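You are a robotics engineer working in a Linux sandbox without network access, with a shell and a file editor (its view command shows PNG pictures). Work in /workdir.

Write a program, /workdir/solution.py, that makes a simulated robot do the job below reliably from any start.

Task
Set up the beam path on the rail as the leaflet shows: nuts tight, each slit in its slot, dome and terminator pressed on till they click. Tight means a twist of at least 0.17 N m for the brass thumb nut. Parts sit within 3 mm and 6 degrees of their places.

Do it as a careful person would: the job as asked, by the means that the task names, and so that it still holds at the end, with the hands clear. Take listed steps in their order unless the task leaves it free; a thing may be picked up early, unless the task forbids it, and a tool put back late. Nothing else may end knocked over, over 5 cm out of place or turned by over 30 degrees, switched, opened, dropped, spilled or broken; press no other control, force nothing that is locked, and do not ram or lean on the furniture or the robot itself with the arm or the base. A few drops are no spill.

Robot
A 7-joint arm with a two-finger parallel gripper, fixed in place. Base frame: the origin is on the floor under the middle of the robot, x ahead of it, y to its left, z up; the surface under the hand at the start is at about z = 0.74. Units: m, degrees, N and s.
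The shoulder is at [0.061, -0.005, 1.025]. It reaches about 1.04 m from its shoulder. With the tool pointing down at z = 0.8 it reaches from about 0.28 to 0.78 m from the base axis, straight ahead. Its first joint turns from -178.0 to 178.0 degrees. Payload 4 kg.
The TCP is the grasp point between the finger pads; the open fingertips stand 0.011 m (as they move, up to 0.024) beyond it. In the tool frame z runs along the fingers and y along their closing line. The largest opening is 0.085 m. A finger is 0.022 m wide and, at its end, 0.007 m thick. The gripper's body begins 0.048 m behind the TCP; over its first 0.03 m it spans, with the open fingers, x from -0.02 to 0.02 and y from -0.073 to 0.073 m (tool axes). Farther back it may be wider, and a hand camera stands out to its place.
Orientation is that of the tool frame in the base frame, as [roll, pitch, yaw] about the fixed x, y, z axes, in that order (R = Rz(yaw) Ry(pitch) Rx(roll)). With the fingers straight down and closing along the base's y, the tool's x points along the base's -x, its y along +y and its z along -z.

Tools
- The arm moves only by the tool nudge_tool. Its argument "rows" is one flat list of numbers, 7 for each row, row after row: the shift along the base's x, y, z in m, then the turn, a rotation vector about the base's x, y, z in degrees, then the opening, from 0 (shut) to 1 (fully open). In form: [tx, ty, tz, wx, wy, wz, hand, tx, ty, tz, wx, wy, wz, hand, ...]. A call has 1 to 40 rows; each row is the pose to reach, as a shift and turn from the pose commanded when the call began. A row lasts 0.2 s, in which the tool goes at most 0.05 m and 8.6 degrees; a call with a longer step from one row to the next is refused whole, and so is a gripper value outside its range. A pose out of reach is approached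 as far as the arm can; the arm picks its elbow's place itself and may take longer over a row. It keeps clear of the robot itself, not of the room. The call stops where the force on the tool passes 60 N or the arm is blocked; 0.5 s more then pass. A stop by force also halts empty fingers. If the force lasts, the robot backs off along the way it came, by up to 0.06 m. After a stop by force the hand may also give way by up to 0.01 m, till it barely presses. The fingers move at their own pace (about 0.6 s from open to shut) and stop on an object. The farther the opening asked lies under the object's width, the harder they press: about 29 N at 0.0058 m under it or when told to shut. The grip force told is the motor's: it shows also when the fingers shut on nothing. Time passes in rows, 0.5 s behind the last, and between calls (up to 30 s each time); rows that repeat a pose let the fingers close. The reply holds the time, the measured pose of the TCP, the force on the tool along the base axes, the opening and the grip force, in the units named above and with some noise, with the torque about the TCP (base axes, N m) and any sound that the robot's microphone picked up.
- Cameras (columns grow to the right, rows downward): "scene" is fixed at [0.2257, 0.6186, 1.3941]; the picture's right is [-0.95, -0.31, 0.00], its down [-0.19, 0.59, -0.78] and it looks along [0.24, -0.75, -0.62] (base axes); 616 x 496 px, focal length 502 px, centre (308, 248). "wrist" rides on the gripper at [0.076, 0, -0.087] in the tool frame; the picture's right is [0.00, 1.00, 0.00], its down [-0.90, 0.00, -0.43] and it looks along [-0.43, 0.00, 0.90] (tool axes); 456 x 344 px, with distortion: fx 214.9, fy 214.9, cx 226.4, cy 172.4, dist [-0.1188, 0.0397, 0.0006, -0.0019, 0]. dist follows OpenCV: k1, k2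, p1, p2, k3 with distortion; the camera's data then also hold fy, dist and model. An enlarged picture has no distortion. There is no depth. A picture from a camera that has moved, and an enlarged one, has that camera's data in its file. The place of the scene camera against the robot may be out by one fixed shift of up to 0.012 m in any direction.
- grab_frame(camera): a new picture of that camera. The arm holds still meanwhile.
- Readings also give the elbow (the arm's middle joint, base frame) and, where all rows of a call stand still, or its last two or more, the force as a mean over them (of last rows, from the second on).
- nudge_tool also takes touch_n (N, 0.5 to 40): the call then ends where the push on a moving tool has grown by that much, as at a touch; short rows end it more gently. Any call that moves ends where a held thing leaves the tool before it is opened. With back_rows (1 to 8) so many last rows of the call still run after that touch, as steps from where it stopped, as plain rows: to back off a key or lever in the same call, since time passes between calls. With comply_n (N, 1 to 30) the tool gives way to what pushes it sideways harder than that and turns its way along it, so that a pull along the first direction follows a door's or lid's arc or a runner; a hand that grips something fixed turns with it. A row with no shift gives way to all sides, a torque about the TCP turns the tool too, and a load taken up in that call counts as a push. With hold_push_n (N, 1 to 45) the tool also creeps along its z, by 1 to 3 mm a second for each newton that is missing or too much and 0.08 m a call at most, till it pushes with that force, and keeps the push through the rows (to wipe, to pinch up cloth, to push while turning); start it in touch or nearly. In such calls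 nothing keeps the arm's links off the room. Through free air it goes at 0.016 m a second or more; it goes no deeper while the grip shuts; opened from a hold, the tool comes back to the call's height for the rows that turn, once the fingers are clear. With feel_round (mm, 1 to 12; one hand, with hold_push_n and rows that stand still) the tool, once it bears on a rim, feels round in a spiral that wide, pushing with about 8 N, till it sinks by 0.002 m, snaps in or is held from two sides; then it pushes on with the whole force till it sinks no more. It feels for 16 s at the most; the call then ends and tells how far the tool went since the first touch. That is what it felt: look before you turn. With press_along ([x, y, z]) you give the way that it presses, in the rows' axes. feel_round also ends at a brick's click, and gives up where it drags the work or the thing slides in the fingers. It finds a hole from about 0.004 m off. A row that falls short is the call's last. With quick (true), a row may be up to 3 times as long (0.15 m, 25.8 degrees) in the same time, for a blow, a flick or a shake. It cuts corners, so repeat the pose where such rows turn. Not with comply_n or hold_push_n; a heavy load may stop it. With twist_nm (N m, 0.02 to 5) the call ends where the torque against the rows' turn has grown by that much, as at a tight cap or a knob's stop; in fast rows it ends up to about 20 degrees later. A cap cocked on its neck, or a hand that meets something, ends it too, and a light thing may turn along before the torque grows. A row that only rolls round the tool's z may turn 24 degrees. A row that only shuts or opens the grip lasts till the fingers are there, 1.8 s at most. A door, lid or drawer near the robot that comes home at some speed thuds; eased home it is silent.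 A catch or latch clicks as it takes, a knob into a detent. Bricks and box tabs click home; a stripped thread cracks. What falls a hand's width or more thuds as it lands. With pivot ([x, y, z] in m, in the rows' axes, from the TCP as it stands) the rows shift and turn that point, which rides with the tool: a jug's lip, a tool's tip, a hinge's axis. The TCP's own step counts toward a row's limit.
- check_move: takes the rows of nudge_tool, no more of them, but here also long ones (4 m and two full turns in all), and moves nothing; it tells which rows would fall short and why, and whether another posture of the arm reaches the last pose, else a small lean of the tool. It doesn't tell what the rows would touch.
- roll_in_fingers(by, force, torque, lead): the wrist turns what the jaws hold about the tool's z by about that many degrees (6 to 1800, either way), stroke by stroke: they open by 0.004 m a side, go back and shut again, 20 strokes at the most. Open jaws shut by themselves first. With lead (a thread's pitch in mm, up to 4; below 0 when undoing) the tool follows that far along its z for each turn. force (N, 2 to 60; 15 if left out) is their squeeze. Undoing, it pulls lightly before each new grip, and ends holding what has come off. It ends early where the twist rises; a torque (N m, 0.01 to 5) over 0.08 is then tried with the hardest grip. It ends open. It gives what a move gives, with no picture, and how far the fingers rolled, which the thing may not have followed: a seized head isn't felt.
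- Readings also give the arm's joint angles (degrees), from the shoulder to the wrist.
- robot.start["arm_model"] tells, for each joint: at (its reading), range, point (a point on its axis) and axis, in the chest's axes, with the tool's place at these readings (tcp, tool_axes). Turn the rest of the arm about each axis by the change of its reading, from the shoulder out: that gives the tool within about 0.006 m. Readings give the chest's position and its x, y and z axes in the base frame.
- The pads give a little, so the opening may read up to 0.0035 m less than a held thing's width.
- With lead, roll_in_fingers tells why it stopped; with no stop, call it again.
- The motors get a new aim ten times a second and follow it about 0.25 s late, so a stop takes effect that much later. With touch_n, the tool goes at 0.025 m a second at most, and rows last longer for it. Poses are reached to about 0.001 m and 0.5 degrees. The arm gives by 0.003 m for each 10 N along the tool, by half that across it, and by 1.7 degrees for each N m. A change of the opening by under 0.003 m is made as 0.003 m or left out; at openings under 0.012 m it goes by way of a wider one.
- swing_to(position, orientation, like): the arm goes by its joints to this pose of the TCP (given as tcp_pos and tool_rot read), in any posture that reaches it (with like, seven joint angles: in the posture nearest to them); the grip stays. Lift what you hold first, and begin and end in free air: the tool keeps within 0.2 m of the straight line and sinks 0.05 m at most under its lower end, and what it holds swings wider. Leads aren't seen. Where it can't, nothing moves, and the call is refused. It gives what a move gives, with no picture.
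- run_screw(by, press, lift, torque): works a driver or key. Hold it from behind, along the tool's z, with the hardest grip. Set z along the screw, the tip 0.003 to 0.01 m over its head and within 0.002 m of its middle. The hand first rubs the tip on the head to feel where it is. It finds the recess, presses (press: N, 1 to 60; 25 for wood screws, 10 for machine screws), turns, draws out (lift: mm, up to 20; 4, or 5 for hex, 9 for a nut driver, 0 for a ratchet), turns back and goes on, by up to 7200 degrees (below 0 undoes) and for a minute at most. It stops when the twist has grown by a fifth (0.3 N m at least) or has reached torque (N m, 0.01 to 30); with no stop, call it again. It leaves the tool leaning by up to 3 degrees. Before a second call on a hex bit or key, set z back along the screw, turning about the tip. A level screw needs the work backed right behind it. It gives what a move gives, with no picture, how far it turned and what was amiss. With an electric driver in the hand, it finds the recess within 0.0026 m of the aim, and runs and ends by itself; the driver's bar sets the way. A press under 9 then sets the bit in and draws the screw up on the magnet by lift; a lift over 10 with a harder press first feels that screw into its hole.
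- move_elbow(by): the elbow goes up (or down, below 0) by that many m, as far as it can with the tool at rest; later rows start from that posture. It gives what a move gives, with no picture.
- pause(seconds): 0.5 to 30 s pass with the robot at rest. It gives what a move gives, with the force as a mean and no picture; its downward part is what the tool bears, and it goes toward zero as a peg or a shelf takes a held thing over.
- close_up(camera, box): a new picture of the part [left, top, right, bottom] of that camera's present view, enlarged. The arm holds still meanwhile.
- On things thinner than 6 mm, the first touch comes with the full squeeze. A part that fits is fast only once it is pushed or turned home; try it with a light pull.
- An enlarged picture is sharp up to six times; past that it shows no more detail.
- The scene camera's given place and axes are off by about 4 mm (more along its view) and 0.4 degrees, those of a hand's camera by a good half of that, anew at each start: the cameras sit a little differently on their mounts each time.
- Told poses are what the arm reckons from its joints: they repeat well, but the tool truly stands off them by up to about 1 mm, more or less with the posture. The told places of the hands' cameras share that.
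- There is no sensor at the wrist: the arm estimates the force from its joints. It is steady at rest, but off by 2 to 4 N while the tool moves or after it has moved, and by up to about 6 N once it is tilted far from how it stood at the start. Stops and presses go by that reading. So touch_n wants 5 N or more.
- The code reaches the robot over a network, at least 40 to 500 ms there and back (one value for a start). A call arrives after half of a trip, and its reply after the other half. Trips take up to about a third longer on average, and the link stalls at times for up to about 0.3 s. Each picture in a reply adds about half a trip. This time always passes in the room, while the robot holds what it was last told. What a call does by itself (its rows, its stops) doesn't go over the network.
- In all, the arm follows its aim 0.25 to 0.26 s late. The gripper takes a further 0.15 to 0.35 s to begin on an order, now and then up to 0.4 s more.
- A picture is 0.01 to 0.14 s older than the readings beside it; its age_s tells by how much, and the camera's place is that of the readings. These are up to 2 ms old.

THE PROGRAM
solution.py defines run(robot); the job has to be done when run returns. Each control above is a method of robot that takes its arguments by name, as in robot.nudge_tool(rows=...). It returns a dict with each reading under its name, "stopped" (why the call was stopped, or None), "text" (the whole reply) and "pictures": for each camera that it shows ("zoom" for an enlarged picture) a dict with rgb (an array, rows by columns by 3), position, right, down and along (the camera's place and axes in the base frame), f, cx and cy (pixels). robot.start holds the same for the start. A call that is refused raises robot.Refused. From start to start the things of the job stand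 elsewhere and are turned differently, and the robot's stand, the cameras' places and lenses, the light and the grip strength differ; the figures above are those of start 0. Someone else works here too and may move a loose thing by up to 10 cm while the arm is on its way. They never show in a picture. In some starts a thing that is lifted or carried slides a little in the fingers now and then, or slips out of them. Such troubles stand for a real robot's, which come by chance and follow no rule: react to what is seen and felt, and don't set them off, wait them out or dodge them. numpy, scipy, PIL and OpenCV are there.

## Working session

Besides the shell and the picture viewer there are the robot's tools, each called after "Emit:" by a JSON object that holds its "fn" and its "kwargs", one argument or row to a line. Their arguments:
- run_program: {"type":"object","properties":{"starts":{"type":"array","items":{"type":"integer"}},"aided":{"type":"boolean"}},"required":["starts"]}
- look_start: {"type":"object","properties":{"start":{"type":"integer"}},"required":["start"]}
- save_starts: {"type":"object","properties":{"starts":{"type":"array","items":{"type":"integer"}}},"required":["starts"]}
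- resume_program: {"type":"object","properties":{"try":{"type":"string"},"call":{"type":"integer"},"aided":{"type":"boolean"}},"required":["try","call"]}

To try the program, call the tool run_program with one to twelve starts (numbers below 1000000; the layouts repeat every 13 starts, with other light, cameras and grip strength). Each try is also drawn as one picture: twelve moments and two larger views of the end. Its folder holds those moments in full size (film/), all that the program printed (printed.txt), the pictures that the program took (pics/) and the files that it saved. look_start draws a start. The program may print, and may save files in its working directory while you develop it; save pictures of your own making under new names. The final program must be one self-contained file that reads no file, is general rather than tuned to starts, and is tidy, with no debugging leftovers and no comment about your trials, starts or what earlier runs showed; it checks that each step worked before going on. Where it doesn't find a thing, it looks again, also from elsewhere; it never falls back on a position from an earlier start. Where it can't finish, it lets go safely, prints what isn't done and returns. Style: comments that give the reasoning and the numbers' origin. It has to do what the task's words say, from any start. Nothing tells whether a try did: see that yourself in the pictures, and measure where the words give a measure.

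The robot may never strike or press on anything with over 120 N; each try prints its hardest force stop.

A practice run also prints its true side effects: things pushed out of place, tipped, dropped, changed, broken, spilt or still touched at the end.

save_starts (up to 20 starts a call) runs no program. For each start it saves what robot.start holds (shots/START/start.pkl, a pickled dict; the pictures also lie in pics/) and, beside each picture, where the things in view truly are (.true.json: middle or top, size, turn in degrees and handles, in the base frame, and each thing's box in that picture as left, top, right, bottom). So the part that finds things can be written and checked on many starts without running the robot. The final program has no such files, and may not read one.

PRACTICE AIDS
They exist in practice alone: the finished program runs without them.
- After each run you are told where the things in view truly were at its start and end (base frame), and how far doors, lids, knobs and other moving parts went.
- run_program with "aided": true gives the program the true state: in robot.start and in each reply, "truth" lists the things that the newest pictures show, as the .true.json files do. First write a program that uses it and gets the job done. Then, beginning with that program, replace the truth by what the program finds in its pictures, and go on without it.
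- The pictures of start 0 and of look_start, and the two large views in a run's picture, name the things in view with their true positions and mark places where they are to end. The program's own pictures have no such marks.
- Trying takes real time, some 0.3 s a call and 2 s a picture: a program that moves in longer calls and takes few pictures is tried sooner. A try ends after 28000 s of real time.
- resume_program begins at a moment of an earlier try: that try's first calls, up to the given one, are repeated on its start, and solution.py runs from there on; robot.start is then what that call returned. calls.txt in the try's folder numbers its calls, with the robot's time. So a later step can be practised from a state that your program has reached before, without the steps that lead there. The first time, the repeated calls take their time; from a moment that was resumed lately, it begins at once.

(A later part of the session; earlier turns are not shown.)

```bash
cd /workdir; cat dev/src/a_geom.py dev/src/b_models.py
```

```text
import collections
import contextlib
import copy
import functools
import itertools
import math

import cv2
import numpy as np
from scipy import linalg, ndimage
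from scipy.sparse.csgraph import dijkstra
from scipy.spatial import ConvexHull
from scipy.spatial.transform import Rotation

MM = 0.001
UP = np.array([0.0, 0.0, 1.0])


# ------------------------------------------------------------------ poses (4 x 4, metres)

def unit(v):
    return v / (np.linalg.norm(v, axis=-1, keepdims=True) + 1e-12)


def turn(axis, degrees):
    return Rotation.from_rotvec(np.radians(degrees) * unit(np.asarray(axis, float))).as_matrix()


def pose(position=(0, 0, 0), rotation=np.eye(3)):
    T = np.zeros(np.shape(rotation)[:-2] + (4, 4))
    T[..., :3, :3], T[..., :3, 3], T[..., 3, 3] = rotation, position, 1
    return T


def flat_pose(x, y, z, yaw=0.0):
    return pose((x, y, z), turn(UP, yaw))


def inverse(T):
    return np.linalg.inv(T)                 # a mere transpose would triple rounding errors at each update of a pose


def apply(T, points):
    return np.asarray(points) @ T[:3, :3].T + T[:3, 3]


def apply_each(poses, points):
    return points @ poses[:, :3, :3].transpose(0, 2, 1) + poses[:, None, :3, 3]


def shifted(T, by):
    return pose(T[..., :3, 3] + by, T[..., :3, :3])


def backed(tool, by):
    """A tool pose drawn back along its fingers."""
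    return shifted(tool, -by * tool[..., :3, 2])


def from_twist(t):
    return pose(t[..., :3], Rotation.from_rotvec(t[..., 3:]).as_matrix())


def to_twist(T):
    return np.concatenate([T[..., :3, 3], Rotation.from_matrix(T[..., :3, :3]).as_rotvec()], -1)


def apart(A, B):
    """Distance (m) and angle (degrees) between two poses."""
    twist = to_twist(inverse(A) @ B)
    return np.linalg.norm(twist[:3]), np.degrees(np.linalg.norm(twist[3:]))


def angle_between(a, b):
    return np.degrees(np.arccos(np.clip(np.sum(unit(a) * unit(b), -1), -1, 1)))


def rotation_between(a, b):
    """The shortest rotation that takes direction a to direction b."""
    axis = np.cross(a, b)
    if np.linalg.norm(axis) < 1e-9:
        axis = np.cross(a, [0.6, 0.8, 0.01])
    return turn(axis, angle_between(a, b))


def heading(v):
    return np.degrees(np.arctan2(v[..., 1], v[..., 0]))


def wrapped(degrees):
    return (degrees + 180.0) % 360.0 - 180.0


# ------------------------------------------------------------------ solid models (drawn in mm)

def block(x0, x1, y0, y1, z0, z1, radius=0.0):
    """Corners of a box whose edges may be rounded."""
    points = []
    for sign in itertools.product((-1, 1), repeat=3):
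        corner = np.where(np.array(sign) < 0, (x0, y0, z0), (x1, y1, z1)) - radius * np.array(sign)
        ways = list(itertools.product((0, 1), repeat=3))[1:] if radius else [(1, 1, 1)]
        points += [corner + radius * unit(np.multiply(way, sign) * 1.0) for way in ways]
    return np.array(points)


def circle(radius, z, x=0.0, y=0.0, sides=24):
    a = np.arange(sides) * 2 * np.pi / sides
    return np.c_[x + radius * np.cos(a), y + radius * np.sin(a), np.full(sides, float(z))]


def turned(profile, x=0.0, y=0.0, sides=24):
    """Corners of an upright lathe-turned solid; profile lists (radius, height)."""
    return np.vstack([circle(r, z, x, y, sides) for r, z in profile])


def oblong(x, y, half_x, half_y, z):
    return np.array([[x + i * half_x, y + j * half_y, z] for i, j in ((-1, -1), (1, -1), (1, 1), (-1, 1))])


def mouth(rim, throat):
    """Lines of a chamfered opening in a top face: its rim, and the throat under the chamfer."""
    return [(rim, UP, 0.0), (throat, None, rim[0, 2] - throat[0, 2])]


def crossing(planes, origins, rays):
    """How far along each ray it enters and leaves a convex solid; it misses if it would leave first."""
    rate = rays @ planes[:, :3].T
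    t = -(origins @ planes[:, :3].T + planes[:, 3]) / np.where(np.abs(rate) < 1e-9, 1e-9, rate)
    return np.where(rate <= -1e-9, t, 0).max(1), np.where(rate > -1e-9, t, np.inf).min(1)


class Shape:
    """A rigid thing made of convex solids (colour, corners) with lines and patches drawn on them.

    It keeps what the fits need: face planes for hiding, samples along all edges with the
    normals of the two faces that meet there, and coloured samples of the surface.
    A line is (corners, normal of its face or None for a chamfer's throat, depth under the surface);
    a patch is (colour, corners, normal of its face); a hollow is the corners of a slot or bore.
    """

    def __init__(self, solids, lines=(), spacing=1.5, patches=(), hollows=(), round_about_z=False):
        self.round = round_about_z
        self.spacing = spacing * MM
        self.hollows = [np.unique(ConvexHull(np.multiply(c, MM)).equations.round(7), axis=0) for c in hollows]
        hulls, edges, skin = [], [], []
        for colour, corners in solids:
            corners = np.asarray(corners, float) * MM
            hull = ConvexHull(corners)
            hulls.append(np.unique(hull.equations.round(7), axis=0))
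            for face, others in enumerate(hull.neighbors):
                for k, other in enumerate(others):
                    n1, n2 = hull.equations[face, :3], hull.equations[other, :3]
                    if other > face and n1 @ n2 < 0.9999:
                        a, b = corners[np.delete(hull.simplices[face], k)]
                        edges.append((a, b, n1, n2, n1 @ n2 < 0.85, 0.0))
            skin += [(*spot, colour) for spot in self._surface(corners, hull)]
        for corners, normal, depth in list(lines) + [(c, n, 0.0) for _, c, n in patches]:
            corners = np.asarray(corners, float) * MM
            for a, b in zip(corners, np.roll(corners, -1, 0)):
                n = unit(unit(np.cross(UP, b - a)) + UP) if normal is None else np.asarray(normal, float)
                edges.append((a, b, n, n, True, depth * MM))
        rows = []
        for a, b, n1, n2, crease, depth in edges:
            length = np.linalg.norm(b - a)
            count = max(1, round(length / self.spacing))
            for s in (np.arange(count) + 0.5) / count:
                rows.append(np.r_[a + s * (b - a), (b - a) / length, n1, n2, crease, depth, length / count / MM])
        rows = np.array(rows)
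        self.points, self.tangents, self.n1, self.n2 = (rows[:, i:i + 3] for i in (0, 3, 6, 9))
        self.crease, self.depth, self.length = rows[:, 12] > 0, rows[:, 13], rows[:, 14]
        self._set_solids([(colour, np.asarray(c, float) * MM) for colour, c in solids], hulls)
        points, normals, areas, colours = (np.array(column) for column in zip(*skin))
        outer = self.distance(points + 0.3 * MM * normals) > 0
        self.skin, self.skin_normals, self.skin_areas = points[outer], normals[outer], areas[outer]
        self.skin_colours = colours[outer].astype(object)
        for colour, corners, normal in patches:
            slab = ConvexHull(np.vstack([np.add(corners, np.multiply(normal, d)) for d in (-0.5, 0.5)]) * MM).equations
            self.skin_colours[(self.skin @ slab[:, :3].T + slab[:, 3]).max(1) < 0] = colour

    def _set_solids(self, solids, hulls):
        self.solids, self.hulls, self.planes = solids, hulls, np.vstack(hulls)
        self.first_plane = np.cumsum([0] + [len(h) for h in hulls[:-1]])
        self.boxes = np.array([(c.min(0), c.max(0)) for _, c in solids])
        self.corners = np.vstack([c for _, c in solids])
        self.low, self.high = self.corners.min(0), self.corners.max(0)
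        self.centre = (self.low + self.high) / 2
        self.radius = np.linalg.norm(self.corners - self.centre, axis=1).max()

    @staticmethod
    def joined(parts):
        """One shape made of several (shape, pose) pairs."""
        whole = copy.copy(parts[0][0])
        for name in ("probes", "feelers"):
            whole.__dict__.pop(name, None)
        for name in ("points", "skin"):
            setattr(whole, name, np.vstack([apply(T, getattr(s, name)) for s, T in parts]))
        for name in ("tangents", "n1", "n2", "skin_normals"):
            setattr(whole, name, np.vstack([getattr(s, name) @ T[:3, :3].T for s, T in parts]))
        for name in ("crease", "depth", "length", "skin_areas", "skin_colours"):
            setattr(whole, name, np.concatenate([getattr(s, name) for s, _ in parts]))
        whole.hollows = [planes @ inverse(T) for s, T in parts for planes in s.hollows]
        whole._set_solids([(colour, apply(T, c)) for s, T in parts for colour, c in s.solids],
                          [planes @ inverse(T) for s, T in parts for planes in s.hulls])
        return whole

    def probes(self):
        """Points for clearance checks: the corners, and edge and surface samples thinned to a grid."""
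        points = np.vstack([self.points, self.skin])
        _, kept = np.unique(np.round(points / max(self.spacing, 3 * MM)), axis=0, return_index=True)
        return np.vstack([self.corners, points[kept]])

    def feelers(self):
        """A few well-spread points for quick checks of many poses; corners count double."""
        points, chosen = np.vstack([self.corners, self.skin]), []
        away = np.linalg.norm(points - self.centre, axis=1)
        for _ in range(48):
            chosen.append(points[np.argmax(away * (1 + (np.arange(len(points)) < len(self.corners))))])
            away = np.minimum(away, np.linalg.norm(points - chosen[-1], axis=1))
        return np.array(chosen)

    def gap(self, points, most):
        """The least distance of any of the points from the solids, if that is under most."""
        reach = max(most, 0)
        points = points[((points > self.low - reach) & (points < self.high + reach)).all(1)]
        for (low, high), planes in zip(self.boxes, self.hulls) if len(points) else ():
            near = points[((points > low - reach) & (points < high + reach)).all(1)]
            if len(near):
                most = min(most, (near @ planes[:, :3].T + planes[:, 3]).max(1).min())
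        return most

    def _surface(self, corners, hull):
        """Evenly spread samples (point, normal, mm²) of a hull, from a low-discrepancy sequence."""
        a, b, c = (corners[hull.simplices[:, i]] for i in range(3))
        area = np.cumsum(np.linalg.norm(np.cross(b - a, c - a), axis=1) / 2)
        count = int(np.clip(area[-1] / (2 * self.spacing) ** 2, 8, 400))
        k = np.arange(count) + 0.5
        face = np.searchsorted(area, k / count * area[-1])
        u, v = np.sqrt(k * 0.7548777 % 1)[:, None], (k * 0.5698403 % 1)[:, None]
        points = a[face] * (1 - u) + b[face] * u * (1 - v) + c[face] * u * v
        return zip(points, hull.equations[face, :3], itertools.repeat(area[-1] / count / MM ** 2))

    def distance(self, points):
        """Signed distance to the nearest face plane: exact over faces, a little short at corners."""
        return functools.reduce(np.minimum, ((points @ planes[:, :3].T + planes[:, 3]).max(1) for planes in self.hulls))

    def gaps(self, points, most):
        """The distance (up to most) of each point from the material, with the hollows taken out; below 0 inside it."""
        gaps = np.full(len(points), float(most))
        for (low, high), planes in zip(self.boxes, self.hulls):
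            near = np.flatnonzero(((points > low - most) & (points < high + most)).all(1))
            gaps[near] = np.minimum(gaps[near], (planes[:, :3] @ points[near].T + planes[:, 3:]).max(0))
        inside = np.flatnonzero(gaps < 0)
        for planes in self.hollows:
            gaps[inside] = np.maximum(gaps[inside], -(planes[:, :3] @ points[inside].T + planes[:, 3:]).max(0))
        return gaps

    def hides(self, points, eye, slack=0.2 * MM):
        """Which sight lines from the points to the eye (both in this frame) pass through a solid."""
        ray = eye - points
        to_centre = self.centre - points
        along = np.clip(np.sum(to_centre * ray, 1) / np.sum(ray * ray, 1), 0, 1)
        near = np.linalg.norm(to_centre - along[:, None] * ray, axis=1) < self.radius - min(slack, 0)
        hidden = np.zeros(len(points), bool)
        if near.any():
            outside = points[near] @ self.planes[:, :3].T + self.planes[:, 3] + slack
            rate = ray[near] @ self.planes[:, :3].T
            t = -outside / np.where(np.abs(rate) < 1e-12, 1e-12, rate)
            enter = np.maximum.reduceat(np.where(rate <= -1e-12, t, 0), self.first_plane, 1)
            leave = np.minimum.reduceat(np.where(rate > -1e-12, t, 1), self.first_plane, 1)
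            hidden[near] = (np.maximum(enter, 0) < np.minimum(leave, 1)).any(1)
        return hidden

    def cast(self, origins, rays):
        """How far each ray (a unit vector) goes till it meets the material."""
        origins, hit = np.broadcast_to(origins, rays.shape), np.full(len(rays), np.inf)
        for box, planes in zip(self.boxes, self.hulls):
            to_middle = box.mean(0) - origins
            near = np.flatnonzero(np.sum(to_middle ** 2, 1) - np.sum(to_middle * rays, 1) ** 2 < np.sum((box[1] - box[0]) ** 2) / 4)
            enter, leave = crossing(planes, origins[near], rays[near])
            hit[near] = np.minimum(hit[near], np.where(enter < leave, enter, np.inf))
        met = np.flatnonzero(np.isfinite(hit))
        for planes in self.hollows:
            enter, leave = crossing(planes, origins[met], rays[met])
            hit[met] = np.where((enter < hit[met]) & (hit[met] < leave), leave, hit[met])
        return hit

    def visible_edges(self, eye):
        """Indices of the edge samples that show from the eye, and which of them lie on an outline."""
        ray = unit(eye - self.points)
        f1, f2 = np.sum(ray * self.n1, 1), np.sum(ray * self.n2, 1)
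        outline = f1 * f2 < 0
        index = np.flatnonzero(outline | (self.crease & (np.minimum(f1, f2) > 0.12)))
        index = index[~self.hides(self.points[index] + self.depth[index, None] * UP, eye)]
        return index, outline[index]


class Thing:
    """A shape at a pose."""

    def __init__(self, name, shape, T):
        self.name, self.shape, self.T = name, shape, T
        self.likeness = 0.0                 # how well pictures bore the pose out

    @property
    def centre(self):
        return apply(self.T, self.shape.centre)

    def at(self, T):
        return Thing(self.name, self.shape, T)

    def local(self, points):
        return (np.asarray(points) - self.T[:3, 3]) @ self.T[:3, :3]

    def distance(self, points):
        return self.shape.distance(self.local(points))

    def hides(self, points, eye, slack=0.2 * MM):
        return self.shape.hides(self.local(points), self.local(eye), slack)

    def cast(self, origins, rays):
        return self.shape.cast(self.local(origins), rays @ self.T[:3, :3])


def hidden_by(things, points, eye, slack=-0.3 * MM):
    hidden = np.zeros(len(points), bool)
    for thing in things:
        hidden |= thing.hides(points, eye, slack)
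    return hidden


# ------------------------------------------------------------------ the hand

def fingertip(opening):
    """How far (mm) the tips stand beyond the TCP: they swing on 57.5 mm links, 11 mm when open."""
    return 11.0 + math.sqrt(57.5 ** 2 - (opening / 2 - 5.5) ** 2) - 44.0


@functools.cache
def hand_shape(opening, in_sight=False):
    """The gripper, its camera and the wrist in the tool frame, at an opening in whole mm; or only what the camera sees of them."""
    h, tip = opening / 2, fingertip(opening)
    links = [  # half width, outline (y, z): pad, its backing, knuckle, inner link, outer link
        (11.0, [(h, tip), (h + 7, tip), (h + 7, tip - 38), (h, tip - 38)]),
        (9.0, [(h + 7, tip - 9), (h + 14, tip - 12), (h + 14, tip - 40), (h + 7, tip - 40)]),
        (13.5, [(h + 1, tip - 37), (h + 14, tip - 34), (h + 31, tip - 45), (h + 30, tip - 56), (h + 2, tip - 49)]),
        (19.5, [(h + 2, tip - 42), (h + 9, tip - 38), (h + 14, tip - 46), (19, -80), (8, -76)]),
        (19.5, [(h + 19, tip - 50), (h + 27, tip - 45), (h + 32, tip - 51), (60 + h / 4, -86), (56, -96), (28, -88)])]
    solids = [[(x, side * y, z) for x in (-half, half) for y, z in outline]
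              for side in (1, -1) for half, outline in links]
    solids.append(turned([(36, -62), (44, -80), (44, -140)], sides=12) * [0.88, 1, 1])     # the body
    if not in_sight:                        # the camera, its plug, its bracket and the wrist
        solids += [block(62, 96, -15, 15, -125, -91), block(-58, -36, -22, 22, -135, -83),
                   block(30, 75, -47, 47, -185, -146), turned([(41, -140), (48, -350)], sides=12)]
    return Shape([("dark", corners) for corners in solids], spacing=12)


def hand_at(tool, opening, in_sight=False):
    return Thing("hand", hand_shape(int(round(opening)), in_sight), tool)


# ------------------------------------------------------------------ the job's parts
# All sizes are in mm, measured by fitting these models to close pictures from several sides.
# On the rail and its carriers x runs from the tube to the detector, and y from the studs to the pins.

TABLE = 0.740
STUD_Y, PIN_Y, FOOT = -58.4, 31.1, 8.0
STATIONS = {"silver": -103.1, "stage": -5.8, "teal": 91.6, "detector": 181.6}
SLOTS = (-33.6, -8.5, 15.0, 38.7)           # of the silver holder; the teal one is its mirror image
SOCKET_Y, LAMP_X, RAIL_HEIGHT = 48.1, -192.8, 19.5
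WINDOWS = {"orange": 14.0, "red": 0.6, "yellow": 8.0, "blue": 1.0, "green": 6.0, "white": 12.0, "purple": 10.0}


def slit_shape(colour):
    """A steel plate with a dark window, under a coloured cap. The orange cassettes are thicker."""
    plate, cap = (7.95, 8.0) if colour == "orange" else (2.0, 4.5)
    half = WINDOWS[colour] / 2
    window = [[(side * plate, y, 16 + z) for y, z in ((-10, -half), (10, -half), (10, half), (-10, half))] for side in (1, -1)]
    return Shape([(colour, block(-cap, cap, -15, 15, 32.1, 46, 1.3)), ("grey", block(-plate, plate, -14.8, 14.8, 0.2, 32.1))],
                 patches=[("dark" if half > 1 else "grey", w, (side, 0, 0)) for w, side in zip(window, (1, -1))])


def carrier_shape(colour, solids, lines, hollows, foot_end=40.0):
    holes = [(circle(3.7, FOOT, 0, y, 12), UP, 0.0) for y in (STUD_Y, PIN_Y)]
    return Shape([(colour, block(-13, 13, -70, foot_end, 0, FOOT))] + solids, holes + lines, 3.0, hollows=hollows)


def holder_shape(colour, mirror):
    lines, hollows = [], []
    for k, x in enumerate(np.multiply(SLOTS, mirror)):
        half = 3.7 if k else 9.8
        lines += mouth(oblong(x, 0, half, 16.9, 48), oblong(x, 0, half - 1.2, 15.7, 46.8))
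        hollows.append(block(x - half, x + half, -16.9, 16.9, FOOT, 52))
    return carrier_shape(colour, [(colour, block(-48, 48, -22, 22, FOOT, 48))], lines, hollows)


def stage_shape():
    solids = [("bright", turned([(23.7, 19.5), (23.7, 29)], sides=32)), ("bright", turned([(9, FOOT), (9, 19.5)], sides=8)),
              ("bright", block(-8.8, 8.8, SOCKET_Y - 8.8, SOCKET_Y + 8.8, FOOT, 27))]
    lines = (mouth(circle(20.1, 29, sides=32), circle(18.6, 27.5, sides=32))
             + mouth(oblong(0, SOCKET_Y, 6.9, 6.9, 27), oblong(0, SOCKET_Y, 5.9, 5.9, 26)))
    hollows = [turned([(20.1, 22), (20.1, 33)]), block(-6.9, 6.9, SOCKET_Y - 6.9, SOCKET_Y + 6.9, FOOT, 31)]
    return carrier_shape("bright", solids, lines, hollows, foot_end=57.5)


def detector_shape():
    solids = [("grey", block(-20.5, 20, -23, 23, FOOT, 62, 3)), ("grey", block(20, 25.8, -20, 20, 16, 58)),
              ("grey", turned([(7.9, 62), (7.9, 70)]))]
    return carrier_shape("bright", solids, mouth(circle(5.4, 70), circle(4.4, 69)), [turned([(5.4, 60), (5.4, 74)])])


def rail_shape():
    """Its origin lies in the top face, under the beam."""
    solids = [("dark", block(-217.5, 217.5, -80, 44.5, -16, 0)), ("cream", block(-216.2, -169.8, -30, 30, -4, 70, 5)),
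              ("brass", turned([(11, 0), (11, 3), (7, 8)], sides=12)[:, ::-1] + [-170, 0, 35]),
              ("dark", turned([(8.4, 70), (8.4, 76.5), (7, 78)], LAMP_X, 0, 16)),
              ("grey", turned([(4, 78), (4, 83), (1.5, 86)], LAMP_X, 0, 12))]
    for x in STATIONS.values():
        solids += [("grey", turned([(2.7, 0), (2.7, 16), (2, 16.6)], x, STUD_Y, 12)),
                   ("grey", turned([(2.9, 0), (2.9, 7.7), (1.5, 10.2)], x, PIN_Y, 12))]
    return Shape(solids, spacing=4.0)


def tray_shape():
    """The cream tray: two racks, four pegs for the nuts and a ring for the terminator."""
    solids = [("cream", block(-109.8, 109.8, -99.4, 99.4, 0, 8)), ("grey", turned([(8, 8), (8, 15.8)], -30.3, -55.2, 16))]
    solids += [("grey", turned([(2.3, 8), (2.3, 16.7)], -76.2, y, 10)) for y in (-74.3, -24.6, 25.1, 74.8)]
    lines, hollows = [(circle(4.8, 15.8, -30.3, -55.2, 12), UP, 0.0)], [turned([(4.8, 8), (4.8, 20)], -30.3, -55.2, 12)]
    for x in (26.6, 82.6):
        solids.append(("grey", block(x - 20.9, x + 20.9, -76, 76, 8, 24.5)))
        for y, half in ((59.7, 2.6), (19.9, 8.7), (-19.9, 2.6), (-59.7, 2.6)):
            lines.append((oblong(x, y, 15.7, half, 24.5), UP, 0.0))
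            hollows.append(block(x - 15.7, x + 15.7, y - half, y + half, 10, 28))
    return Shape(solids, lines, 3.0, hollows=hollows)


def leaflet_shape():
    """The sheet leans back by 29 degrees. Its drawings of the rail tell it from other pale things."""
    R = turn((0, 1, 0), 29.2)
    drawings = [("dark", [(-74, 26), (-197, 26), (-197, 61), (-74, 61)])]
    for colour, y, z in (("dark", 197, 211), ("grey", 62, 208), ("grey", -74, 211), ("grey", 197, 28), ("dark", 62, 39)):
        drawings.append((colour, [(y, z), (y - 116, z - 19), (y - 124, z + 4), (y - 18, z + 22)]))
    return Shape([("bright", block(0, 2, -210.6, 210.6, 0, 303.5) @ R.T)], spacing=8,
                 patches=[(colour, np.c_[np.zeros(4), corners] @ R.T, -R[:, 0]) for colour, corners in drawings])


SHAPES = {colour: slit_shape(colour) for colour in WINDOWS}
SHAPES.update(
    silver=holder_shape("bright", 1), teal=holder_shape("teal", -1), stage=stage_shape(), detector=detector_shape(),
    rail=rail_shape(), tray=tray_shape(),
    screen=Shape([("dark", block(-5, 5, -5, 5, 0, 50, 0.8)), ("brass", block(-1.4, 1.4, -62, -5, 33, 49))], spacing=2.0),
    nut=Shape([("brass", turned([(12.4, 5.1), (12.4, 15)], sides=32)), ("brass", turned([(7.3, 0), (7.3, 5.1)]))],
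              patches=[("bore", circle(4.2, 15, sides=12), UP), ("bore", circle(4.2, 0, sides=12), -UP)],
              hollows=[turned([(3.5, -3), (3.5, 18)], sides=12)], round_about_z=True),
    powder=Shape([("grey", turned([(17.5, 0), (17.5, 14)], sides=36))], patches=[("pink", circle(11.6, 14), UP)],
                 round_about_z=True),
    dome=Shape([("amber", turned([(12.4, 0), (12.4, 15.3), (11, 20.9), (6.3, 23.6), (0.5, 24.4)], sides=32))],
               [(circle(9, 0), -UP, 0.0)], hollows=[turned([(9, -3), (9, 20)])], round_about_z=True),
    terminator=Shape([("dark", turned([(7, 6.7), (7.6, 7.3), (7.6, 24), (5.8, 25.8)])),
                      ("brass", turned([(3.2, 0), (3.9, 0.7), (3.9, 6.7)], sides=16))], spacing=1.2, round_about_z=True))

# Things to keep clear of. The cart stands in the bench's notch and the basket at its far end; both
# are drawn in the frame of the cream tray, which is fixed to the bench.
SHAPES.update(
    leaflet=leaflet_shape(),
    mat=Shape([("navy", block(-148.8, 148.8, -90.3, 90.3, 0, 8)), ("grey", block(49, 65, -20, -4, 8, 24))], spacing=6,
              patches=[("bright", oblong(-141, 0, 6, 50, 8), UP)], hollows=[block(50, 64, -19, -5, 8, 28)]),
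    easel=Shape([("white", [(x, y, z) for y in (-222, 222) for x, z in ((-12, 0), (143, 280), (175, 280), (260, 0))])], spacing=8),
    cart=Shape([("grey", turned([(14, -30), (14, 160)], 150, -91, 12)), ("grey", block(150, 600, -560, -91, -30, 125))], spacing=8),
    basket=Shape([("white", block(257, 553, 587, 819, 0, 95))], spacing=8))
```

```bash
cd /workdir; cat dev/src/c_view.py; cat dev/build.py dev/quick.py dev/full.py dev/x1.py dev/ed.py dev/dev.py
```

```text
# ------------------------------------------------------------------ pictures and edge fitting

def camera_pose(picture):
    return pose(picture["position"], np.c_[picture["right"], picture["down"], picture["along"]])


class Mount:
    """How a camera truly sits against its told pose (in its own frame), and how it sees the table."""

    def __init__(self, metres, degrees):
        self.error, self.table_colour = np.eye(4), np.full(3, 165.0)
        self.spread = np.r_[[metres] * 3, [np.radians(degrees)] * 3]


class View:
    """One picture as a pinhole image, with the things that ride in front of the lens.

    Pictures from one station share one shift: the error of the arm's told pose there.
    """

    def __init__(self, picture, mount, hand=(), shift=None):
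        self.mount, self.hand, self.shift = mount, list(hand), np.zeros(3) if shift is None else shift
        self.told = camera_pose(picture)
        # The told centre counts from the picture's corner; OpenCV counts from the first pixel's middle.
        self.f, self.c = float(picture["f"]), np.array([picture["cx"], picture["cy"]]) - 0.5
        self.rgb = np.ascontiguousarray(picture["rgb"])
        self.size = np.array(self.rgb.shape[1::-1])
        self.dist = picture.get("dist")
        if self.dist is not None:
            K = np.array([[self.f, 0, self.c[0]], [0, picture.get("fy", self.f), self.c[1]], [0, 0, 1]])
            self.rgb = cv2.undistort(self.rgb, K, np.asarray(self.dist, float))
        self._colours, self._edge_maps = {}, {}

    @property
    def T(self):
        return shifted(self.told @ self.mount.error, self.shift)

    @property
    def eye(self):
        return self.T[:3, 3]

    def project(self, points):
        T = self.T
        q = (np.asarray(points) - T[:3, 3]) @ T[:3, :3]
        return q[..., :2] / np.maximum(q[..., 2:], 1e-3) * self.f + self.c

    def rays(self, pixels):
        xy = (np.asarray(pixels, float) - self.c) / self.f
        return unit(np.concatenate([xy, np.ones(xy.shape[:-1] + (1,))], -1)) @ self.T[:3, :3].T

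    def on_level(self, pixels, z):
        rays = self.rays(pixels)
        return self.eye + rays * (z - self.eye[2]) / np.minimum(rays[..., 2:], -1e-3)

    def inside(self, pixels, border=2):
        return np.all((pixels >= border) & (pixels <= self.size - 1 - border), -1)

    def cells(self, pixels):
        """Rows and columns for looking pixel positions up in a map."""
        cells = np.clip(pixels + 0.5, 0, self.size - 1).astype(int)
        return cells[..., 1], cells[..., 0]

    def pixel_size(self, point):
        return abs((point - self.eye) @ self.T[:3, 2]) / self.f

    def may_show(self, thing):
        middle, corner = self.rays([self.size / 2, (0, 0)])
        to_thing = thing.centre - self.eye
        half_width = np.degrees(np.arcsin(min(1.0, thing.shape.radius / np.linalg.norm(to_thing))))
        return half_width >= 90 or angle_between(middle, to_thing) < half_width + 1.2 * angle_between(middle, corner)

    def shows(self, point, border=0.0):
        point = np.asarray(point)
        return bool(self.inside(self.project(point), border / self.pixel_size(point))
                    and not hidden_by(self.hand, point[None], self.eye)[0])

    def gradient(self):
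        smooth = cv2.GaussianBlur(self.rgb.astype(np.float32), (0, 0), 0.8)
        return [cv2.Sobel(smooth, cv2.CV_32F, *d, scale=0.125) for d in ((1, 0), (0, 1))]

    def edge_strength(self, pixels, normals):
        """Colour change across a line at these pixels, less the change along it (levels a pixel)."""
        gx, gy = (sample(g, pixels) for g in self.gradient)
        nx, ny = normals[..., :1], normals[..., 1:]
        across, along = gx * nx + gy * ny, gy * nx - gx * ny
        return np.sqrt(np.maximum(np.mean(across * across - along * along, -1), 0))

    def edge_maps(self, blur):
        """For each of the WAYS that an edge may run: how much better than by chance (in percent) one is found
        at each pixel, give or take some pixels of blur. In print and other clutter, chance is high."""
        blur = 2 ** int(np.clip(round(math.log2(blur)), 0, 4))
        if blur not in self._edge_maps:
            strength, shares, normals = edge_ways(*self.gradient)
            pixels = np.float32(np.indices(self.size).T)
            crest = (strength > sample(strength, pixels + normals)) & (strength >= sample(strength, pixels - normals))
            maps = []
            for share in shares:
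                near = np.minimum(cv2.GaussianBlur(crest * saturate(strength) * share, (0, 0), blur) * 2.5 * blur, 1)
                maps.append(np.int8(100 * (near - cv2.blur(near, (10 * blur + 1,) * 2))))
            self._edge_maps[blur] = np.array(maps)
        return self._edge_maps[blur]

    def clear(self):
        """Mask of the pixels that the hand leaves free."""
        mask = np.ones(self.rgb.shape[:2], np.uint8)
        for corners in (apply(thing.T, corners) for thing in self.hand for _, corners in thing.shape.solids):
            if ((corners - self.eye) @ self.T[:3, 2]).min() > 0.005:
                cv2.fillConvexPoly(mask, cv2.convexHull(np.round(self.project(corners)).astype(np.int32)), 0)
        return cv2.erode(mask, np.ones((5, 5), np.uint8)) > 0

    def colour(self, name):
        return self.colour_map(name) / np.float32(255)

    def colour_map(self, name):
        """How well each pixel fits a named colour, 0 to 255; "clear" is whatever the hand leaves free."""
        if name not in self._colours:
            rgb = cv2.GaussianBlur(self.rgb.astype(np.float32), (0, 0), 0.9)
            # Balancing on the table (a faintly green grey) takes out the light's and camera's cast.
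            fits = 1 if name == "clear" else colour_fit(name, rgb * np.float32([0.60, 0.62, 0.61] / self.mount.table_colour), rgb > 249)
            self._colours[name] = np.uint8(255 * fits * self.clear)
        return self._colours[name]


WAYS = 8                                    # directions that edges are sorted into


def edge_ways(gx, gy):
    """From a picture's colour gradients: the strength of its edges, their shares in the WAYS, and their normals."""
    even, mixed = np.mean(gy * gy - gx * gx, -1), -2 * np.mean(gx * gy, -1)
    square = np.hypot(even, mixed) + 1e-6
    shares = [np.maximum((even * math.cos(a) + mixed * math.sin(a)) / square, 0) ** 2 for a in np.arange(WAYS) * 2 * np.pi / WAYS]
    along = np.arctan2(mixed, even) / 2
    return np.sqrt(square), shares, np.stack([-np.sin(along), np.cos(along)], -1)


def way_of(tangents):
    return np.round(heading(tangents) / 180 * WAYS).astype(int) % WAYS


# Hue (degrees) and saturation ranges, read off balanced pictures of the parts. The dome is "amber".
HUES = {"pink": (331, 356, 0.19, 0.46), "red": (354, 371, 0.42, 0.95), "orange": (14, 25, 0.48, 1), "amber": (24.5, 35, 0.5, 1),
        "brass": (35, 44.5, 0.42, 0.84), "yellow": (42.3, 49, 0.6, 1), "green": (108, 148, 0.3, 0.9), "teal": (165, 200, 0.3, 1),
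        "blue": (212, 234, 0.42, 0.9), "purple": (252, 282, 0.25, 0.75), "cream": (36, 62, 0.085, 0.26),
        "navy": (197, 229, 0.11, 0.33), "white": (20, 66, 0.03, 0.1)}


def within(values, low, high, soft):
    return np.clip(np.minimum(values - low, high - values) / soft + 0.5, 0, 1)


def colour_fit(name, rgb, clipped):
    """0 to 1 for each balanced pixel, on a scale where the table's value is 0.62."""
    if name in HUES:
        # A clipped channel may be any brighter, so it gets what this colour would have beside the next channel.
        low, high, pale, strong = HUES[name]
        typical = cv2.cvtColor(np.float32([[[(low + high) / 2 % 360, (pale + strong) / 2, 1]]]), cv2.COLOR_HSV2RGB)[0, 0]
        glaring = clipped.any(-1)
        light, unknown = rgb[glaring] / typical, clipped[glaring]
        light = np.where(unknown.all(1), light.max(1), light[np.arange(len(light)), np.argmax(typical * ~unknown, 1)])
        rgb[glaring] = np.maximum(rgb[glaring], light[:, None] * typical * unknown)
    hue, saturation, value = np.moveaxis(cv2.cvtColor(rgb, cv2.COLOR_RGB2HSV), -1, 0)
    if name == "dark":
        return within(value, -1, 0.27, 0.12) * within(saturation * value, -1, 0.06, 0.04)
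    if name == "grey":
        return within(saturation * value, -1, 0.15, 0.06)
    if name == "white":                     # ivory: too pale for its hue to be read, but warmer than the table
        red, green, blue = np.moveaxis(cv2.GaussianBlur(rgb, (0, 0), 1.2) + 1e-3, -1, 0)
        return within(red / green, 0.988, 1.07, 0.016) * within(blue / green, 0.91, 0.995, 0.025) * within(value, 0.42, 9, 0.45)
    if name == "bright":                    # bare metal, which may mirror anything pale
        return within(saturation * value, -1, 0.15, 0.06) * within(value, 0.36, 9, 0.2)
    if name == "table":
        return within(saturation, -1, 0.1, 0.03) * within(value, 0.48, 0.74, 0.06)
    if name == "bore":
        return within(value, -1, 0.36, 0.2)
    fits = within(wrapped(hue - (low + high) / 2), (low - high) / 2, (high - low) / 2, 2.5)
    return fits * within(saturation, pale, strong + 0.05 * (strong == 1), min(pale / 2, 0.1)) * within(value, 0.1, 1.4, 0.08)


def sample(image, pixels):
    """Bilinear samples of an image at pixel positions of any array shape."""
    flat = np.asarray(pixels, np.float32).reshape(-1, 2)
    rows = -(-len(flat) // 256)
    padded = np.zeros((max(rows, 1) * 256, 2), np.float32)
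    padded[:len(flat)] = flat
    values = cv2.remap(image, padded.reshape(-1, 256, 2), None, cv2.INTER_LINEAR, borderMode=cv2.BORDER_REPLICATE)
    return values.reshape((-1,) + image.shape[2:])[:len(flat)].reshape(np.shape(pixels)[:-1] + image.shape[2:])


def saturate(strength):
    """0 to 1: an edge of 3 levels a pixel stands clear of the cameras' grain (about 1)."""
    return strength ** 2 / (strength ** 2 + 9.0)


class Trace:
    """The edges of a thing that one view shows, and where the picture has them."""

    def __init__(self, thing, view, others=(), most=500):
        self.thing, self.view, shape = thing, view, thing.shape
        self.index = np.zeros(0, int)
        if not view.may_show(thing):
            return
        index, _ = shape.visible_edges(thing.local(view.eye))
        points = apply(thing.T, shape.points[index])
        seen = view.inside(view.project(points), 4)
        index, points = index[seen], points[seen]
        stride = max(1, len(index) // most)
        index, points = index[::stride], points[::stride]
        hidden = hidden_by(others, points, view.eye, 0.4 * MM) | hidden_by(view.hand, points, view.eye)
        self.index = index[~hidden]
        self.stride = stride

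    def place(self):
        shape, T = self.thing.shape, self.thing.T
        self.points = apply(T, shape.points[self.index])
        self.pixels = self.view.project(self.points)
        step = self.view.project(self.points + 1e-4 * shape.tangents[self.index] @ T[:3, :3].T) - self.pixels
        self.scale = self.view.pixel_size(self.points.mean(0))
        self.normals, self.ways = unit(step[:, ::-1] * [1, -1]), way_of(step)
        # An edge counts by the length (mm) that it has in the picture, so one seen end-on hardly counts.
        self.length = shape.length[self.index] * self.stride * np.linalg.norm(step, axis=1) * self.scale / 1e-4

    def measure(self, reach):
        """Offsets (pixels) to the likeliest edge within reach (m) of each sample, and their weights."""
        self.place()
        reach = max(reach / self.scale, 1.3)
        steps = np.arange(-math.ceil(2 * reach) - 1, math.ceil(2 * reach) + 2.0)
        line = self.pixels[:, None] + steps[:, None] * self.normals[:, None]
        g = self.view.edge_strength(line, self.normals[:, None]) * self.view.inside(line, 1)
        left, mid, right = g[:, :-2], g[:, 1:-1], g[:, 2:]
        peak = (mid > left) & (mid >= right)
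        offset = steps[1:-1] + np.clip(0.5 * (left - right) / np.minimum(left - 2 * mid + right, -1e-6), -0.5, 0.5)
        nearness = np.exp(-0.5 * (offset / reach) ** 2)
        best = np.argmax(peak * saturate(mid) * (mid + 1) ** 0.3 * nearness, 1)
        rows = np.arange(len(best))
        self.offset = offset[rows, best]
        self.found = (peak * saturate(mid) * nearness)[rows, best]
        self.reach = reach


def traces_of(thing, views, others=(), most=500):
    others = [o for o in others if o is not thing]
    return [t for t in (Trace(thing, view, others, most) for view in views) if len(t.index) >= 6]


def edge_support(thing, views, others=(), reach=0.35 * MM, level_only=False):
    """The share of the thing's expected edges (or of those level in the picture) that do show, and their length in mm."""
    found = total = 0.0
    for trace in traces_of(thing, views, others):
        trace.measure(reach)
        length = trace.length * (trace.normals[:, 1] ** 2 if level_only else 1)
        found, total = found + trace.found @ length, total + length.sum()
    return found / max(total, 1e-9), total


class Tether:
    """Holds a thing to its present pose in a fit, by standard deviations (mm, degrees) along and
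    about the axes of a frame; unless given, these are the base's axes through the thing's middle."""

    def __init__(self, thing, shift, degrees, frame=None):
        self.thing, self.prior = thing, thing.T.copy()
        T = inverse(pose(thing.centre) if frame is None else frame) @ thing.T
        R = T[:3, :3]
        moves = np.block([[R, np.cross(T[:3, 3], R.T).T], [np.zeros((3, 3)), R]])
        moves /= np.r_[np.broadcast_to(shift, 3) * MM, np.radians(np.broadcast_to(degrees, 3))][:, None]
        self.stiffness, self.scatter = moves.T @ moves, np.linalg.inv(moves)


def fit(tethers, views, reaches, others=(), mounts=(), most=500):
    """Move tethered things (and camera mounts) till their edges lie on the pictures' edges.

    Robust Gauss-Newton, two steps for each search reach (mm). The arm's told pose errs by some
    tenths of a millimetre with the posture, so while a mount is fitted, every station that
    pictures were taken from may shift by that much as well.
    """
    things = [tether.thing for tether in tethers]
    stations = list({id(view.shift): view.shift for view in views}.values()) if mounts else []
    first_mount, first_station = 6 * len(things), 6 * (len(things) + len(mounts))
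    size = first_station + 3 * len(stations)
    stiffness = linalg.block_diag(*[t.stiffness for t in tethers], *[np.diag(m.spread ** -2.0) for m in mounts],
                                  *[np.eye(3) / (0.4 * MM) ** 2] * len(stations))
    for reach in reaches:
        traces = [(k, trace) for k, thing in enumerate(things)
                  for trace in traces_of(thing, views, list(others) + list(things), most)]
        for _ in range(2):
            away = [to_twist(inverse(t.prior) @ t.thing.T) for t in tethers]
            away = np.concatenate(away + [to_twist(m.error) for m in mounts] + stations)
            H, b = stiffness.copy(), -stiffness @ away
            for k, trace in traces:
                trace.measure(reach * MM)
                view, T = trace.view, trace.view.T
                q = (trace.points - T[:3, 3]) @ T[:3, :3]
                n = trace.normals
                in_camera = np.c_[n, -np.sum(n * q[:, :2], 1) / q[:, 2]] * (view.f / q[:, 2:])
                in_base = in_camera @ T[:3, :3].T
                in_thing = in_base @ things[k].T[:3, :3]
                J = np.zeros((len(q), size))
                J[:, 6 * k:6 * k + 6] = np.c_[in_thing, np.cross(things[k].shape.points[trace.index], in_thing)]
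                if view.mount in mounts:
                    i = first_mount + 6 * list(mounts).index(view.mount)
                    J[:, i:i + 6] = -np.c_[in_camera, np.cross(q, in_camera)]
                    i = first_station + 3 * [id(s) for s in stations].index(id(view.shift))
                    J[:, i:i + 3] = -in_base
                # Errors along an edge go together: 4 mm count as one reading, a picture as 15 at most.
                weight = trace.found * trace.length / 4.0
                weight = weight / (1 + weight.sum() / 15.0) / (0.6 * trace.reach) ** 2
                H += J.T @ (J * weight[:, None])
                b += J.T @ (weight * trace.offset)
            step = np.linalg.solve(H, b)
            for k, thing in enumerate(things):
                thing.T = thing.T @ from_twist(step[6 * k:6 * k + 6])
            for k, mount in enumerate(mounts):
                mount.error = mount.error @ from_twist(step[first_mount + 6 * k:first_mount + 6 * k + 6])
            for k, shift in enumerate(stations):
                shift += step[first_station + 3 * k:first_station + 3 * k + 3]


def climb(merit, poses, scatter, stages):
    """Improve each pose by a random walk. A stage is the size of its steps, and the blur (mm) that they are judged with."""
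    rng, rows = np.random.default_rng(0), np.arange(len(poses))
    for size, blur in stages:
        steps = size * rng.normal(size=(len(poses), 24, 6)) @ scatter.T
        steps[:, 0] = 0
        tried = poses[:, None] @ from_twist(steps.reshape(-1, 6)).reshape(len(poses), -1, 4, 4)
        scores = merit(tried.reshape(-1, 4, 4), blur).reshape(len(poses), -1)
        poses, scores = tried[rows, scores.argmax(1)], scores.max(1)
    return poses, scores


def refit(tether, views, others=(), most=500, blur=1.2):
    """Move a thing to where most of its edges show, within some three times its tether's give.

    fit() follows the nearest edges, and these parts have many parallel ones a millimetre or two apart.
    So many poses are compared first, with a small handicap for straying, and fit() only does the last bit.
    """
    thing, traces = tether.thing, traces_of(tether.thing, views, others, 250)
    for trace in traces:
        trace.place()

    def merit(poses, blur):
        found = sum(t.view.edge_maps(blur * MM / t.scale)[(t.ways, *t.view.cells(t.view.project(
            apply_each(poses, thing.shape.points[t.index]))))] @ t.length for t in traces) / sum(t.length.sum() for t in traces)
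        away = to_twist(inverse(tether.prior) @ poses)
        return found - 2.5 * np.log1p(np.sum(away @ tether.stiffness * away, 1) / 2)

    if traces:
        poses = tether.prior @ from_twist(np.random.default_rng(0).normal(size=(800, 6)) * np.linspace(0, 2, 800)[:, None] @ tether.scatter.T)
        poses = poses[np.r_[0, np.argsort(-merit(poses, blur))[:7]]]
        stages = [(0.5, blur), (0.35, blur)] + [(size, max(blur / 2, 0.5)) for size in (0.35, 0.25, 0.2)] + [(0.15, 0.4), (0.1, 0.4)]
        poses, scores = climb(merit, poses, tether.scatter, stages)
        thing.T = poses[scores.argmax()]
        fit([tether], views, (0.7, 0.45), others, most=most)
# usage: build.py final | build.py dev [extra.py ...]   -> /workdir/solution.py
import sys,glob,re
src=[open(f).read().strip('\n') for f in sorted(glob.glob('/workdir/dev/src/*.py'))]
s='\n\n\n'.join(src)+'\n'
if sys.argv[1]=='final':
    s=''.join(l for l in s.splitlines(True) if not l.rstrip().endswith('# dev'))
else:
    s+='\n\n'+open('/workdir/dev/dev.py').read()+''.join('\n'+open(f).read() for f in sys.argv[2:])
compile(s,'solution.py','exec');open('/workdir/solution.py','w').write(s);print(len(s.splitlines()),'lines')
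def _quick_screw(self, seat):
    arm = self.arm; start = arm.aim; nut = self.release()
    arm.follow([start @ flat_pose(0, 0, 0, 7)]); arm.fingers(32); arm.withdraw(0.05 * UP)
    seat.T = pose((0, STUD_Y * MM, (FOOT + 6.3) * MM))
    return nut, True
Job.screw_down = _quick_screw
_run = run
def run(robot):
    try: _run(Recorder(robot))
    except Exception:
        import traceback; log('CRASH', traceback.format_exc()); raise
    log('END')
def run(robot):
    job=load_state(Recorder(robot),'/workdir/runs/010_start0/state160.pkl')
    bench, arm = job.bench, job.arm
    seat = job.seats[5]
    nut = min((t for t in bench.loose if t.name == 'nut'), key=lambda t: np.linalg.norm(t.centre[:2] - [0.331, -0.424]))
    level_roll(nut)
    plan = plan_taking(nut, job.seat_pose(seat) @ symmetries('nut'), Surroundings(bench, nut), (0,), straight=True)
    job.take(nut, plan); job.insert(seat); job.release(); start = arm.aim
    def truth():
        r = arm.call('grab_frame', camera='wrist'); t = r.get('truth')
        t = t if isinstance(t, list) else [dict(name=k, **v) if isinstance(v, dict) else v for k, v in t.items()]
        return [{k: v for k, v in x.items() if k not in ('box', 'size', 'name')} for x in t if 'nut' in str(x) and 'thumb' in str(x)]
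    def rolled(a, b, sunk, step=23.5):
        return [shifted(start, -sunk * MM * UP) @ flat_pose(0, 0, 0, x) for x in np.linspace(a, b, math.ceil(abs(b - a) / step) + 1)[1:]]
    log(truth())
    arm.follow(rolled(0, 75, 0)); turned = 75; log(turned, truth())
    def stroke(n, size, step=23.5):
        nonlocal turned
        sunk = min(turned / 360, 5.8)
        back, forth = rolled(75, 75 - size, sunk), rolled(75 - size, 75, sunk, step)
        arm.follow((forth[-1:] * 2 + back + back[-1:] + forth) * n, ([0] + [32] * (1 + len(back)) + [0] * (1 + len(forth))) * n); turned += size * n
    def mz():
        return arm.call('pause', seconds=0.5)['moment'][2]
    for _ in range(6):
        stroke(2, 150); log(turned, truth(), arm.heard)
    for _ in range(14):
        stroke(1, 50, 12); m0 = float(arm.text.split('moment: [')[1].split(']')[0].split(',')[2]); m1 = mz(); arm.fingers(32); m2 = mz()
        log(turned, 'moment', m0, m1, m2, 'held', m1 - m2, truth(), arm.heard); arm.fingers(0)
    for torque in (0.17, 0.25, 0.35, 0.5, 0.7):
        arm.fingers(32); at = heading((inverse(start) @ arm.tool)[:3, 0]); arm.follow(rolled(at, -20, 5.8))
        arm.call('roll_in_fingers', by=90, lead=1.0, torque=torque); arm.aim = arm.tool
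        log('builtin', torque, arm.text.split(']]')[-1].replace('\n', ' ; '), truth(), arm.heard)
    arm.withdraw(0.06 * UP)
def sub(f,a,b,n=1):
    f='/workdir/dev/src/'+f if '/' not in f else f
    s=open(f).read();assert s.count(a)>=1,(f,a);assert n==0 or s.count(a)==n,(f,a,s.count(a));open(f,'w').write(s.replace(a,b))
def between(f,a,b,new):
    """replace from the start of a up to (not including) b"""
    f='/workdir/dev/src/'+f if '/' not in f else f
    s=open(f).read();i=s.index(a);j=s.index(b,i+1) if b else len(s);open(f,'w').write(s[:i]+new+s[j:])
# development hooks: logging, overlays, snapshots (never part of the final program)
import pickle as _pickle, time as _time, os as _os
np.set_printoptions(precision=3, suppress=True, linewidth=200)
_LOG = dict(calls=0, t0=_time.time(), clock=0.0, n=0, dir='.')
def log(*a):
    with open(_LOG['dir'] + '/log.txt', 'a') as f:
        print('[%d %.0fs]' % (_LOG['calls'], _time.time() - _LOG['t0']), *[('%.3g' % x if isinstance(x, float) else x) for x in a], file=f)
def mm(x): return np.round(np.asarray(x) / MM, 1)
def overlay(v, things, others=(), sc=1, label=''):
    im = cv2.resize(v.rgb[..., ::-1], None, fx=sc, fy=sc, interpolation=cv2.INTER_CUBIC)
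    for t in things:
        for tr in traces_of(t, [v], list(others) + list(things), 1500):
            tr.measure(max(0.35 * MM, 0.7 * v.pixel_size(t.centre)))
            for q, f in zip(tr.pixels, tr.found): cv2.circle(im, tuple(np.round(((q + 0.5) * sc - 0.5) * 16).astype(int)), 12, (0, 255, 0) if f > 0.4 else (0, 0, 255), -1, cv2.LINE_AA, 4)
    cv2.putText(im, label, (3, 12), 0, 0.45, (0, 255, 255), 1); return im
def snap(label, v, things, others=()):
    _LOG['n'] += 1
    cv2.imwrite(_LOG['dir'] + '/o%03d_%02d_%s.jpg' % (_LOG['calls'], _LOG['n'] % 100, label.split()[0]), overlay(v, things, others, label='%d %s' % (_LOG['calls'], label)), [1, 88])
def sheet(ims, cols, out='/workdir/pics/m.png'):
    h = max(i.shape[0] for i in ims); w = max(i.shape[1] for i in ims); M = np.zeros((-(-len(ims) // cols) * h, cols * w, 3), np.uint8)
    for k, i in enumerate(ims): M[k // cols * h:k // cols * h + i.shape[0], k % cols * w:k % cols * w + i.shape[1]] = i
    cv2.imwrite(out, M)
class Recorder:
    def __init__(s, robot):
        s.robot, s.start, s.Refused = robot, robot.start, robot.Refused
        s.f = open('calls.pkl', 'ab'); _pickle.dump(('start', {}, robot.start), s.f); s.f.flush()
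    def __getattr__(s, name):
        def call(**a):
            try: r = getattr(s.robot, name)(**a)
            except s.Refused as e:
                log('REFUSED', name, e); _pickle.dump((name, a, str(e)), s.f); s.f.flush(); raise
            _LOG['calls'] += 1; _pickle.dump((name, a, r), s.f); s.f.flush()
            with open('calls.log', 'a') as f:
                print(_LOG['calls'], name, {k: (len(v) // 7 if k == 'rows' else np.round(v, 3).tolist() if not isinstance(v, str) else v) for k, v in a.items()}, '|', r.get('text', '').replace('\n', ' ; ') if name not in ('close_up', 'grab_frame') else '', file=f)
            return r
        return call
def save_state(job, tag):
    b = job.bench; ts = lambda L: [(t.name, t.T, t.likeness) for t in L]
    _pickle.dump(dict(fixed=ts([b.rail, b.tray, b.mat]), furniture=ts(b.furniture), loose=ts(b.loose), mounted=ts(b.mounted), last=ts(b.last_seen.values()), bare=b.bare_table,
                      fast=[s.fast for s in job.seats], seats=[b.mounted.index(s.part) if s.part in b.mounted else None for s in job.seats], mount=(job.eyes.mount.error, job.eyes.mount.table_colour), lens=job.eyes.lens, in_tool=job.eyes.in_tool, asked=job.arm.asked, calls=_LOG['calls']),
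                 open(_LOG['dir'] + '/state%03d.pkl' % _LOG['calls'], 'wb'))
    log('STATE', tag)
def load_state(robot, path):
    d = _pickle.load(open(path, 'rb'))
    def ts(L):
        out = [Thing(n, SHAPES[n], T) for n, T, _ in L]
        for t, x in zip(out, L): t.likeness = x[2]
        return out
    start = robot.start
    if 'tcp_pos' not in start:
        f = open(_os.path.dirname(path) + '/calls.pkl', 'rb'); R = []
        try:
            while True: R.append(_pickle.load(f)[2])
        except EOFError: pass
        R = [r for r in R if not isinstance(r, str)]; first = int(open(_os.path.dirname(path) + '/first.txt').read()) if _os.path.exists(_os.path.dirname(path) + '/first.txt') else 0
        start = [r for r in R[:d['calls'] - first + 1] if 'tcp_pos' in r][-1]
    open(_LOG['dir'] + '/first.txt', 'w').write(str(d['calls']))
    robot.start = {**start, 'pictures': {'wrist': d['lens']}}
    job = Job(robot); b = job.bench
    b.rail, b.tray, b.mat = ts(d['fixed']); b.furniture, b.loose, b.mounted, b.last_seen, b.bare_table = ts(d['furniture']), ts(d['loose']), ts(d['mounted']), {t.name: t for t in ts(d['last'])} if isinstance(d['last'], list) else {}, d['bare']
    for s, k in zip(job.seats, d['seats']): s.part = None if k is None else b.mounted[k]
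    for s, k in zip(job.seats, d.get('fast', [])): s.fast = k
    job.eyes.mount.error, job.eyes.mount.table_colour = d['mount']; job.eyes.in_tool = d['in_tool']; job.arm.asked = d['asked']; _LOG['calls'] = d['calls']
    return job
def keep(tag, view, tool, held, load, others, opening):
    with open(_LOG['dir'] + '/keep.pkl', 'ab') as f:
        _pickle.dump(dict(tag=tag, call=_LOG['calls'], name=held.name, tool=tool, start=held.T, fitted=inverse(tool) @ load.T, base=held.likeness, opening=opening, others=[(o.name, o.T) for o in others],
                          picture=dict(rgb=view.rgb, f=view.f, cx=view.c[0] + 0.5, cy=view.c[1] + 0.5, position=view.told[:3, 3], right=view.told[:3, 0], down=view.told[:3, 1], along=view.told[:3, 2]),
                          mount=(view.mount.error, view.mount.table_colour)), f)
```

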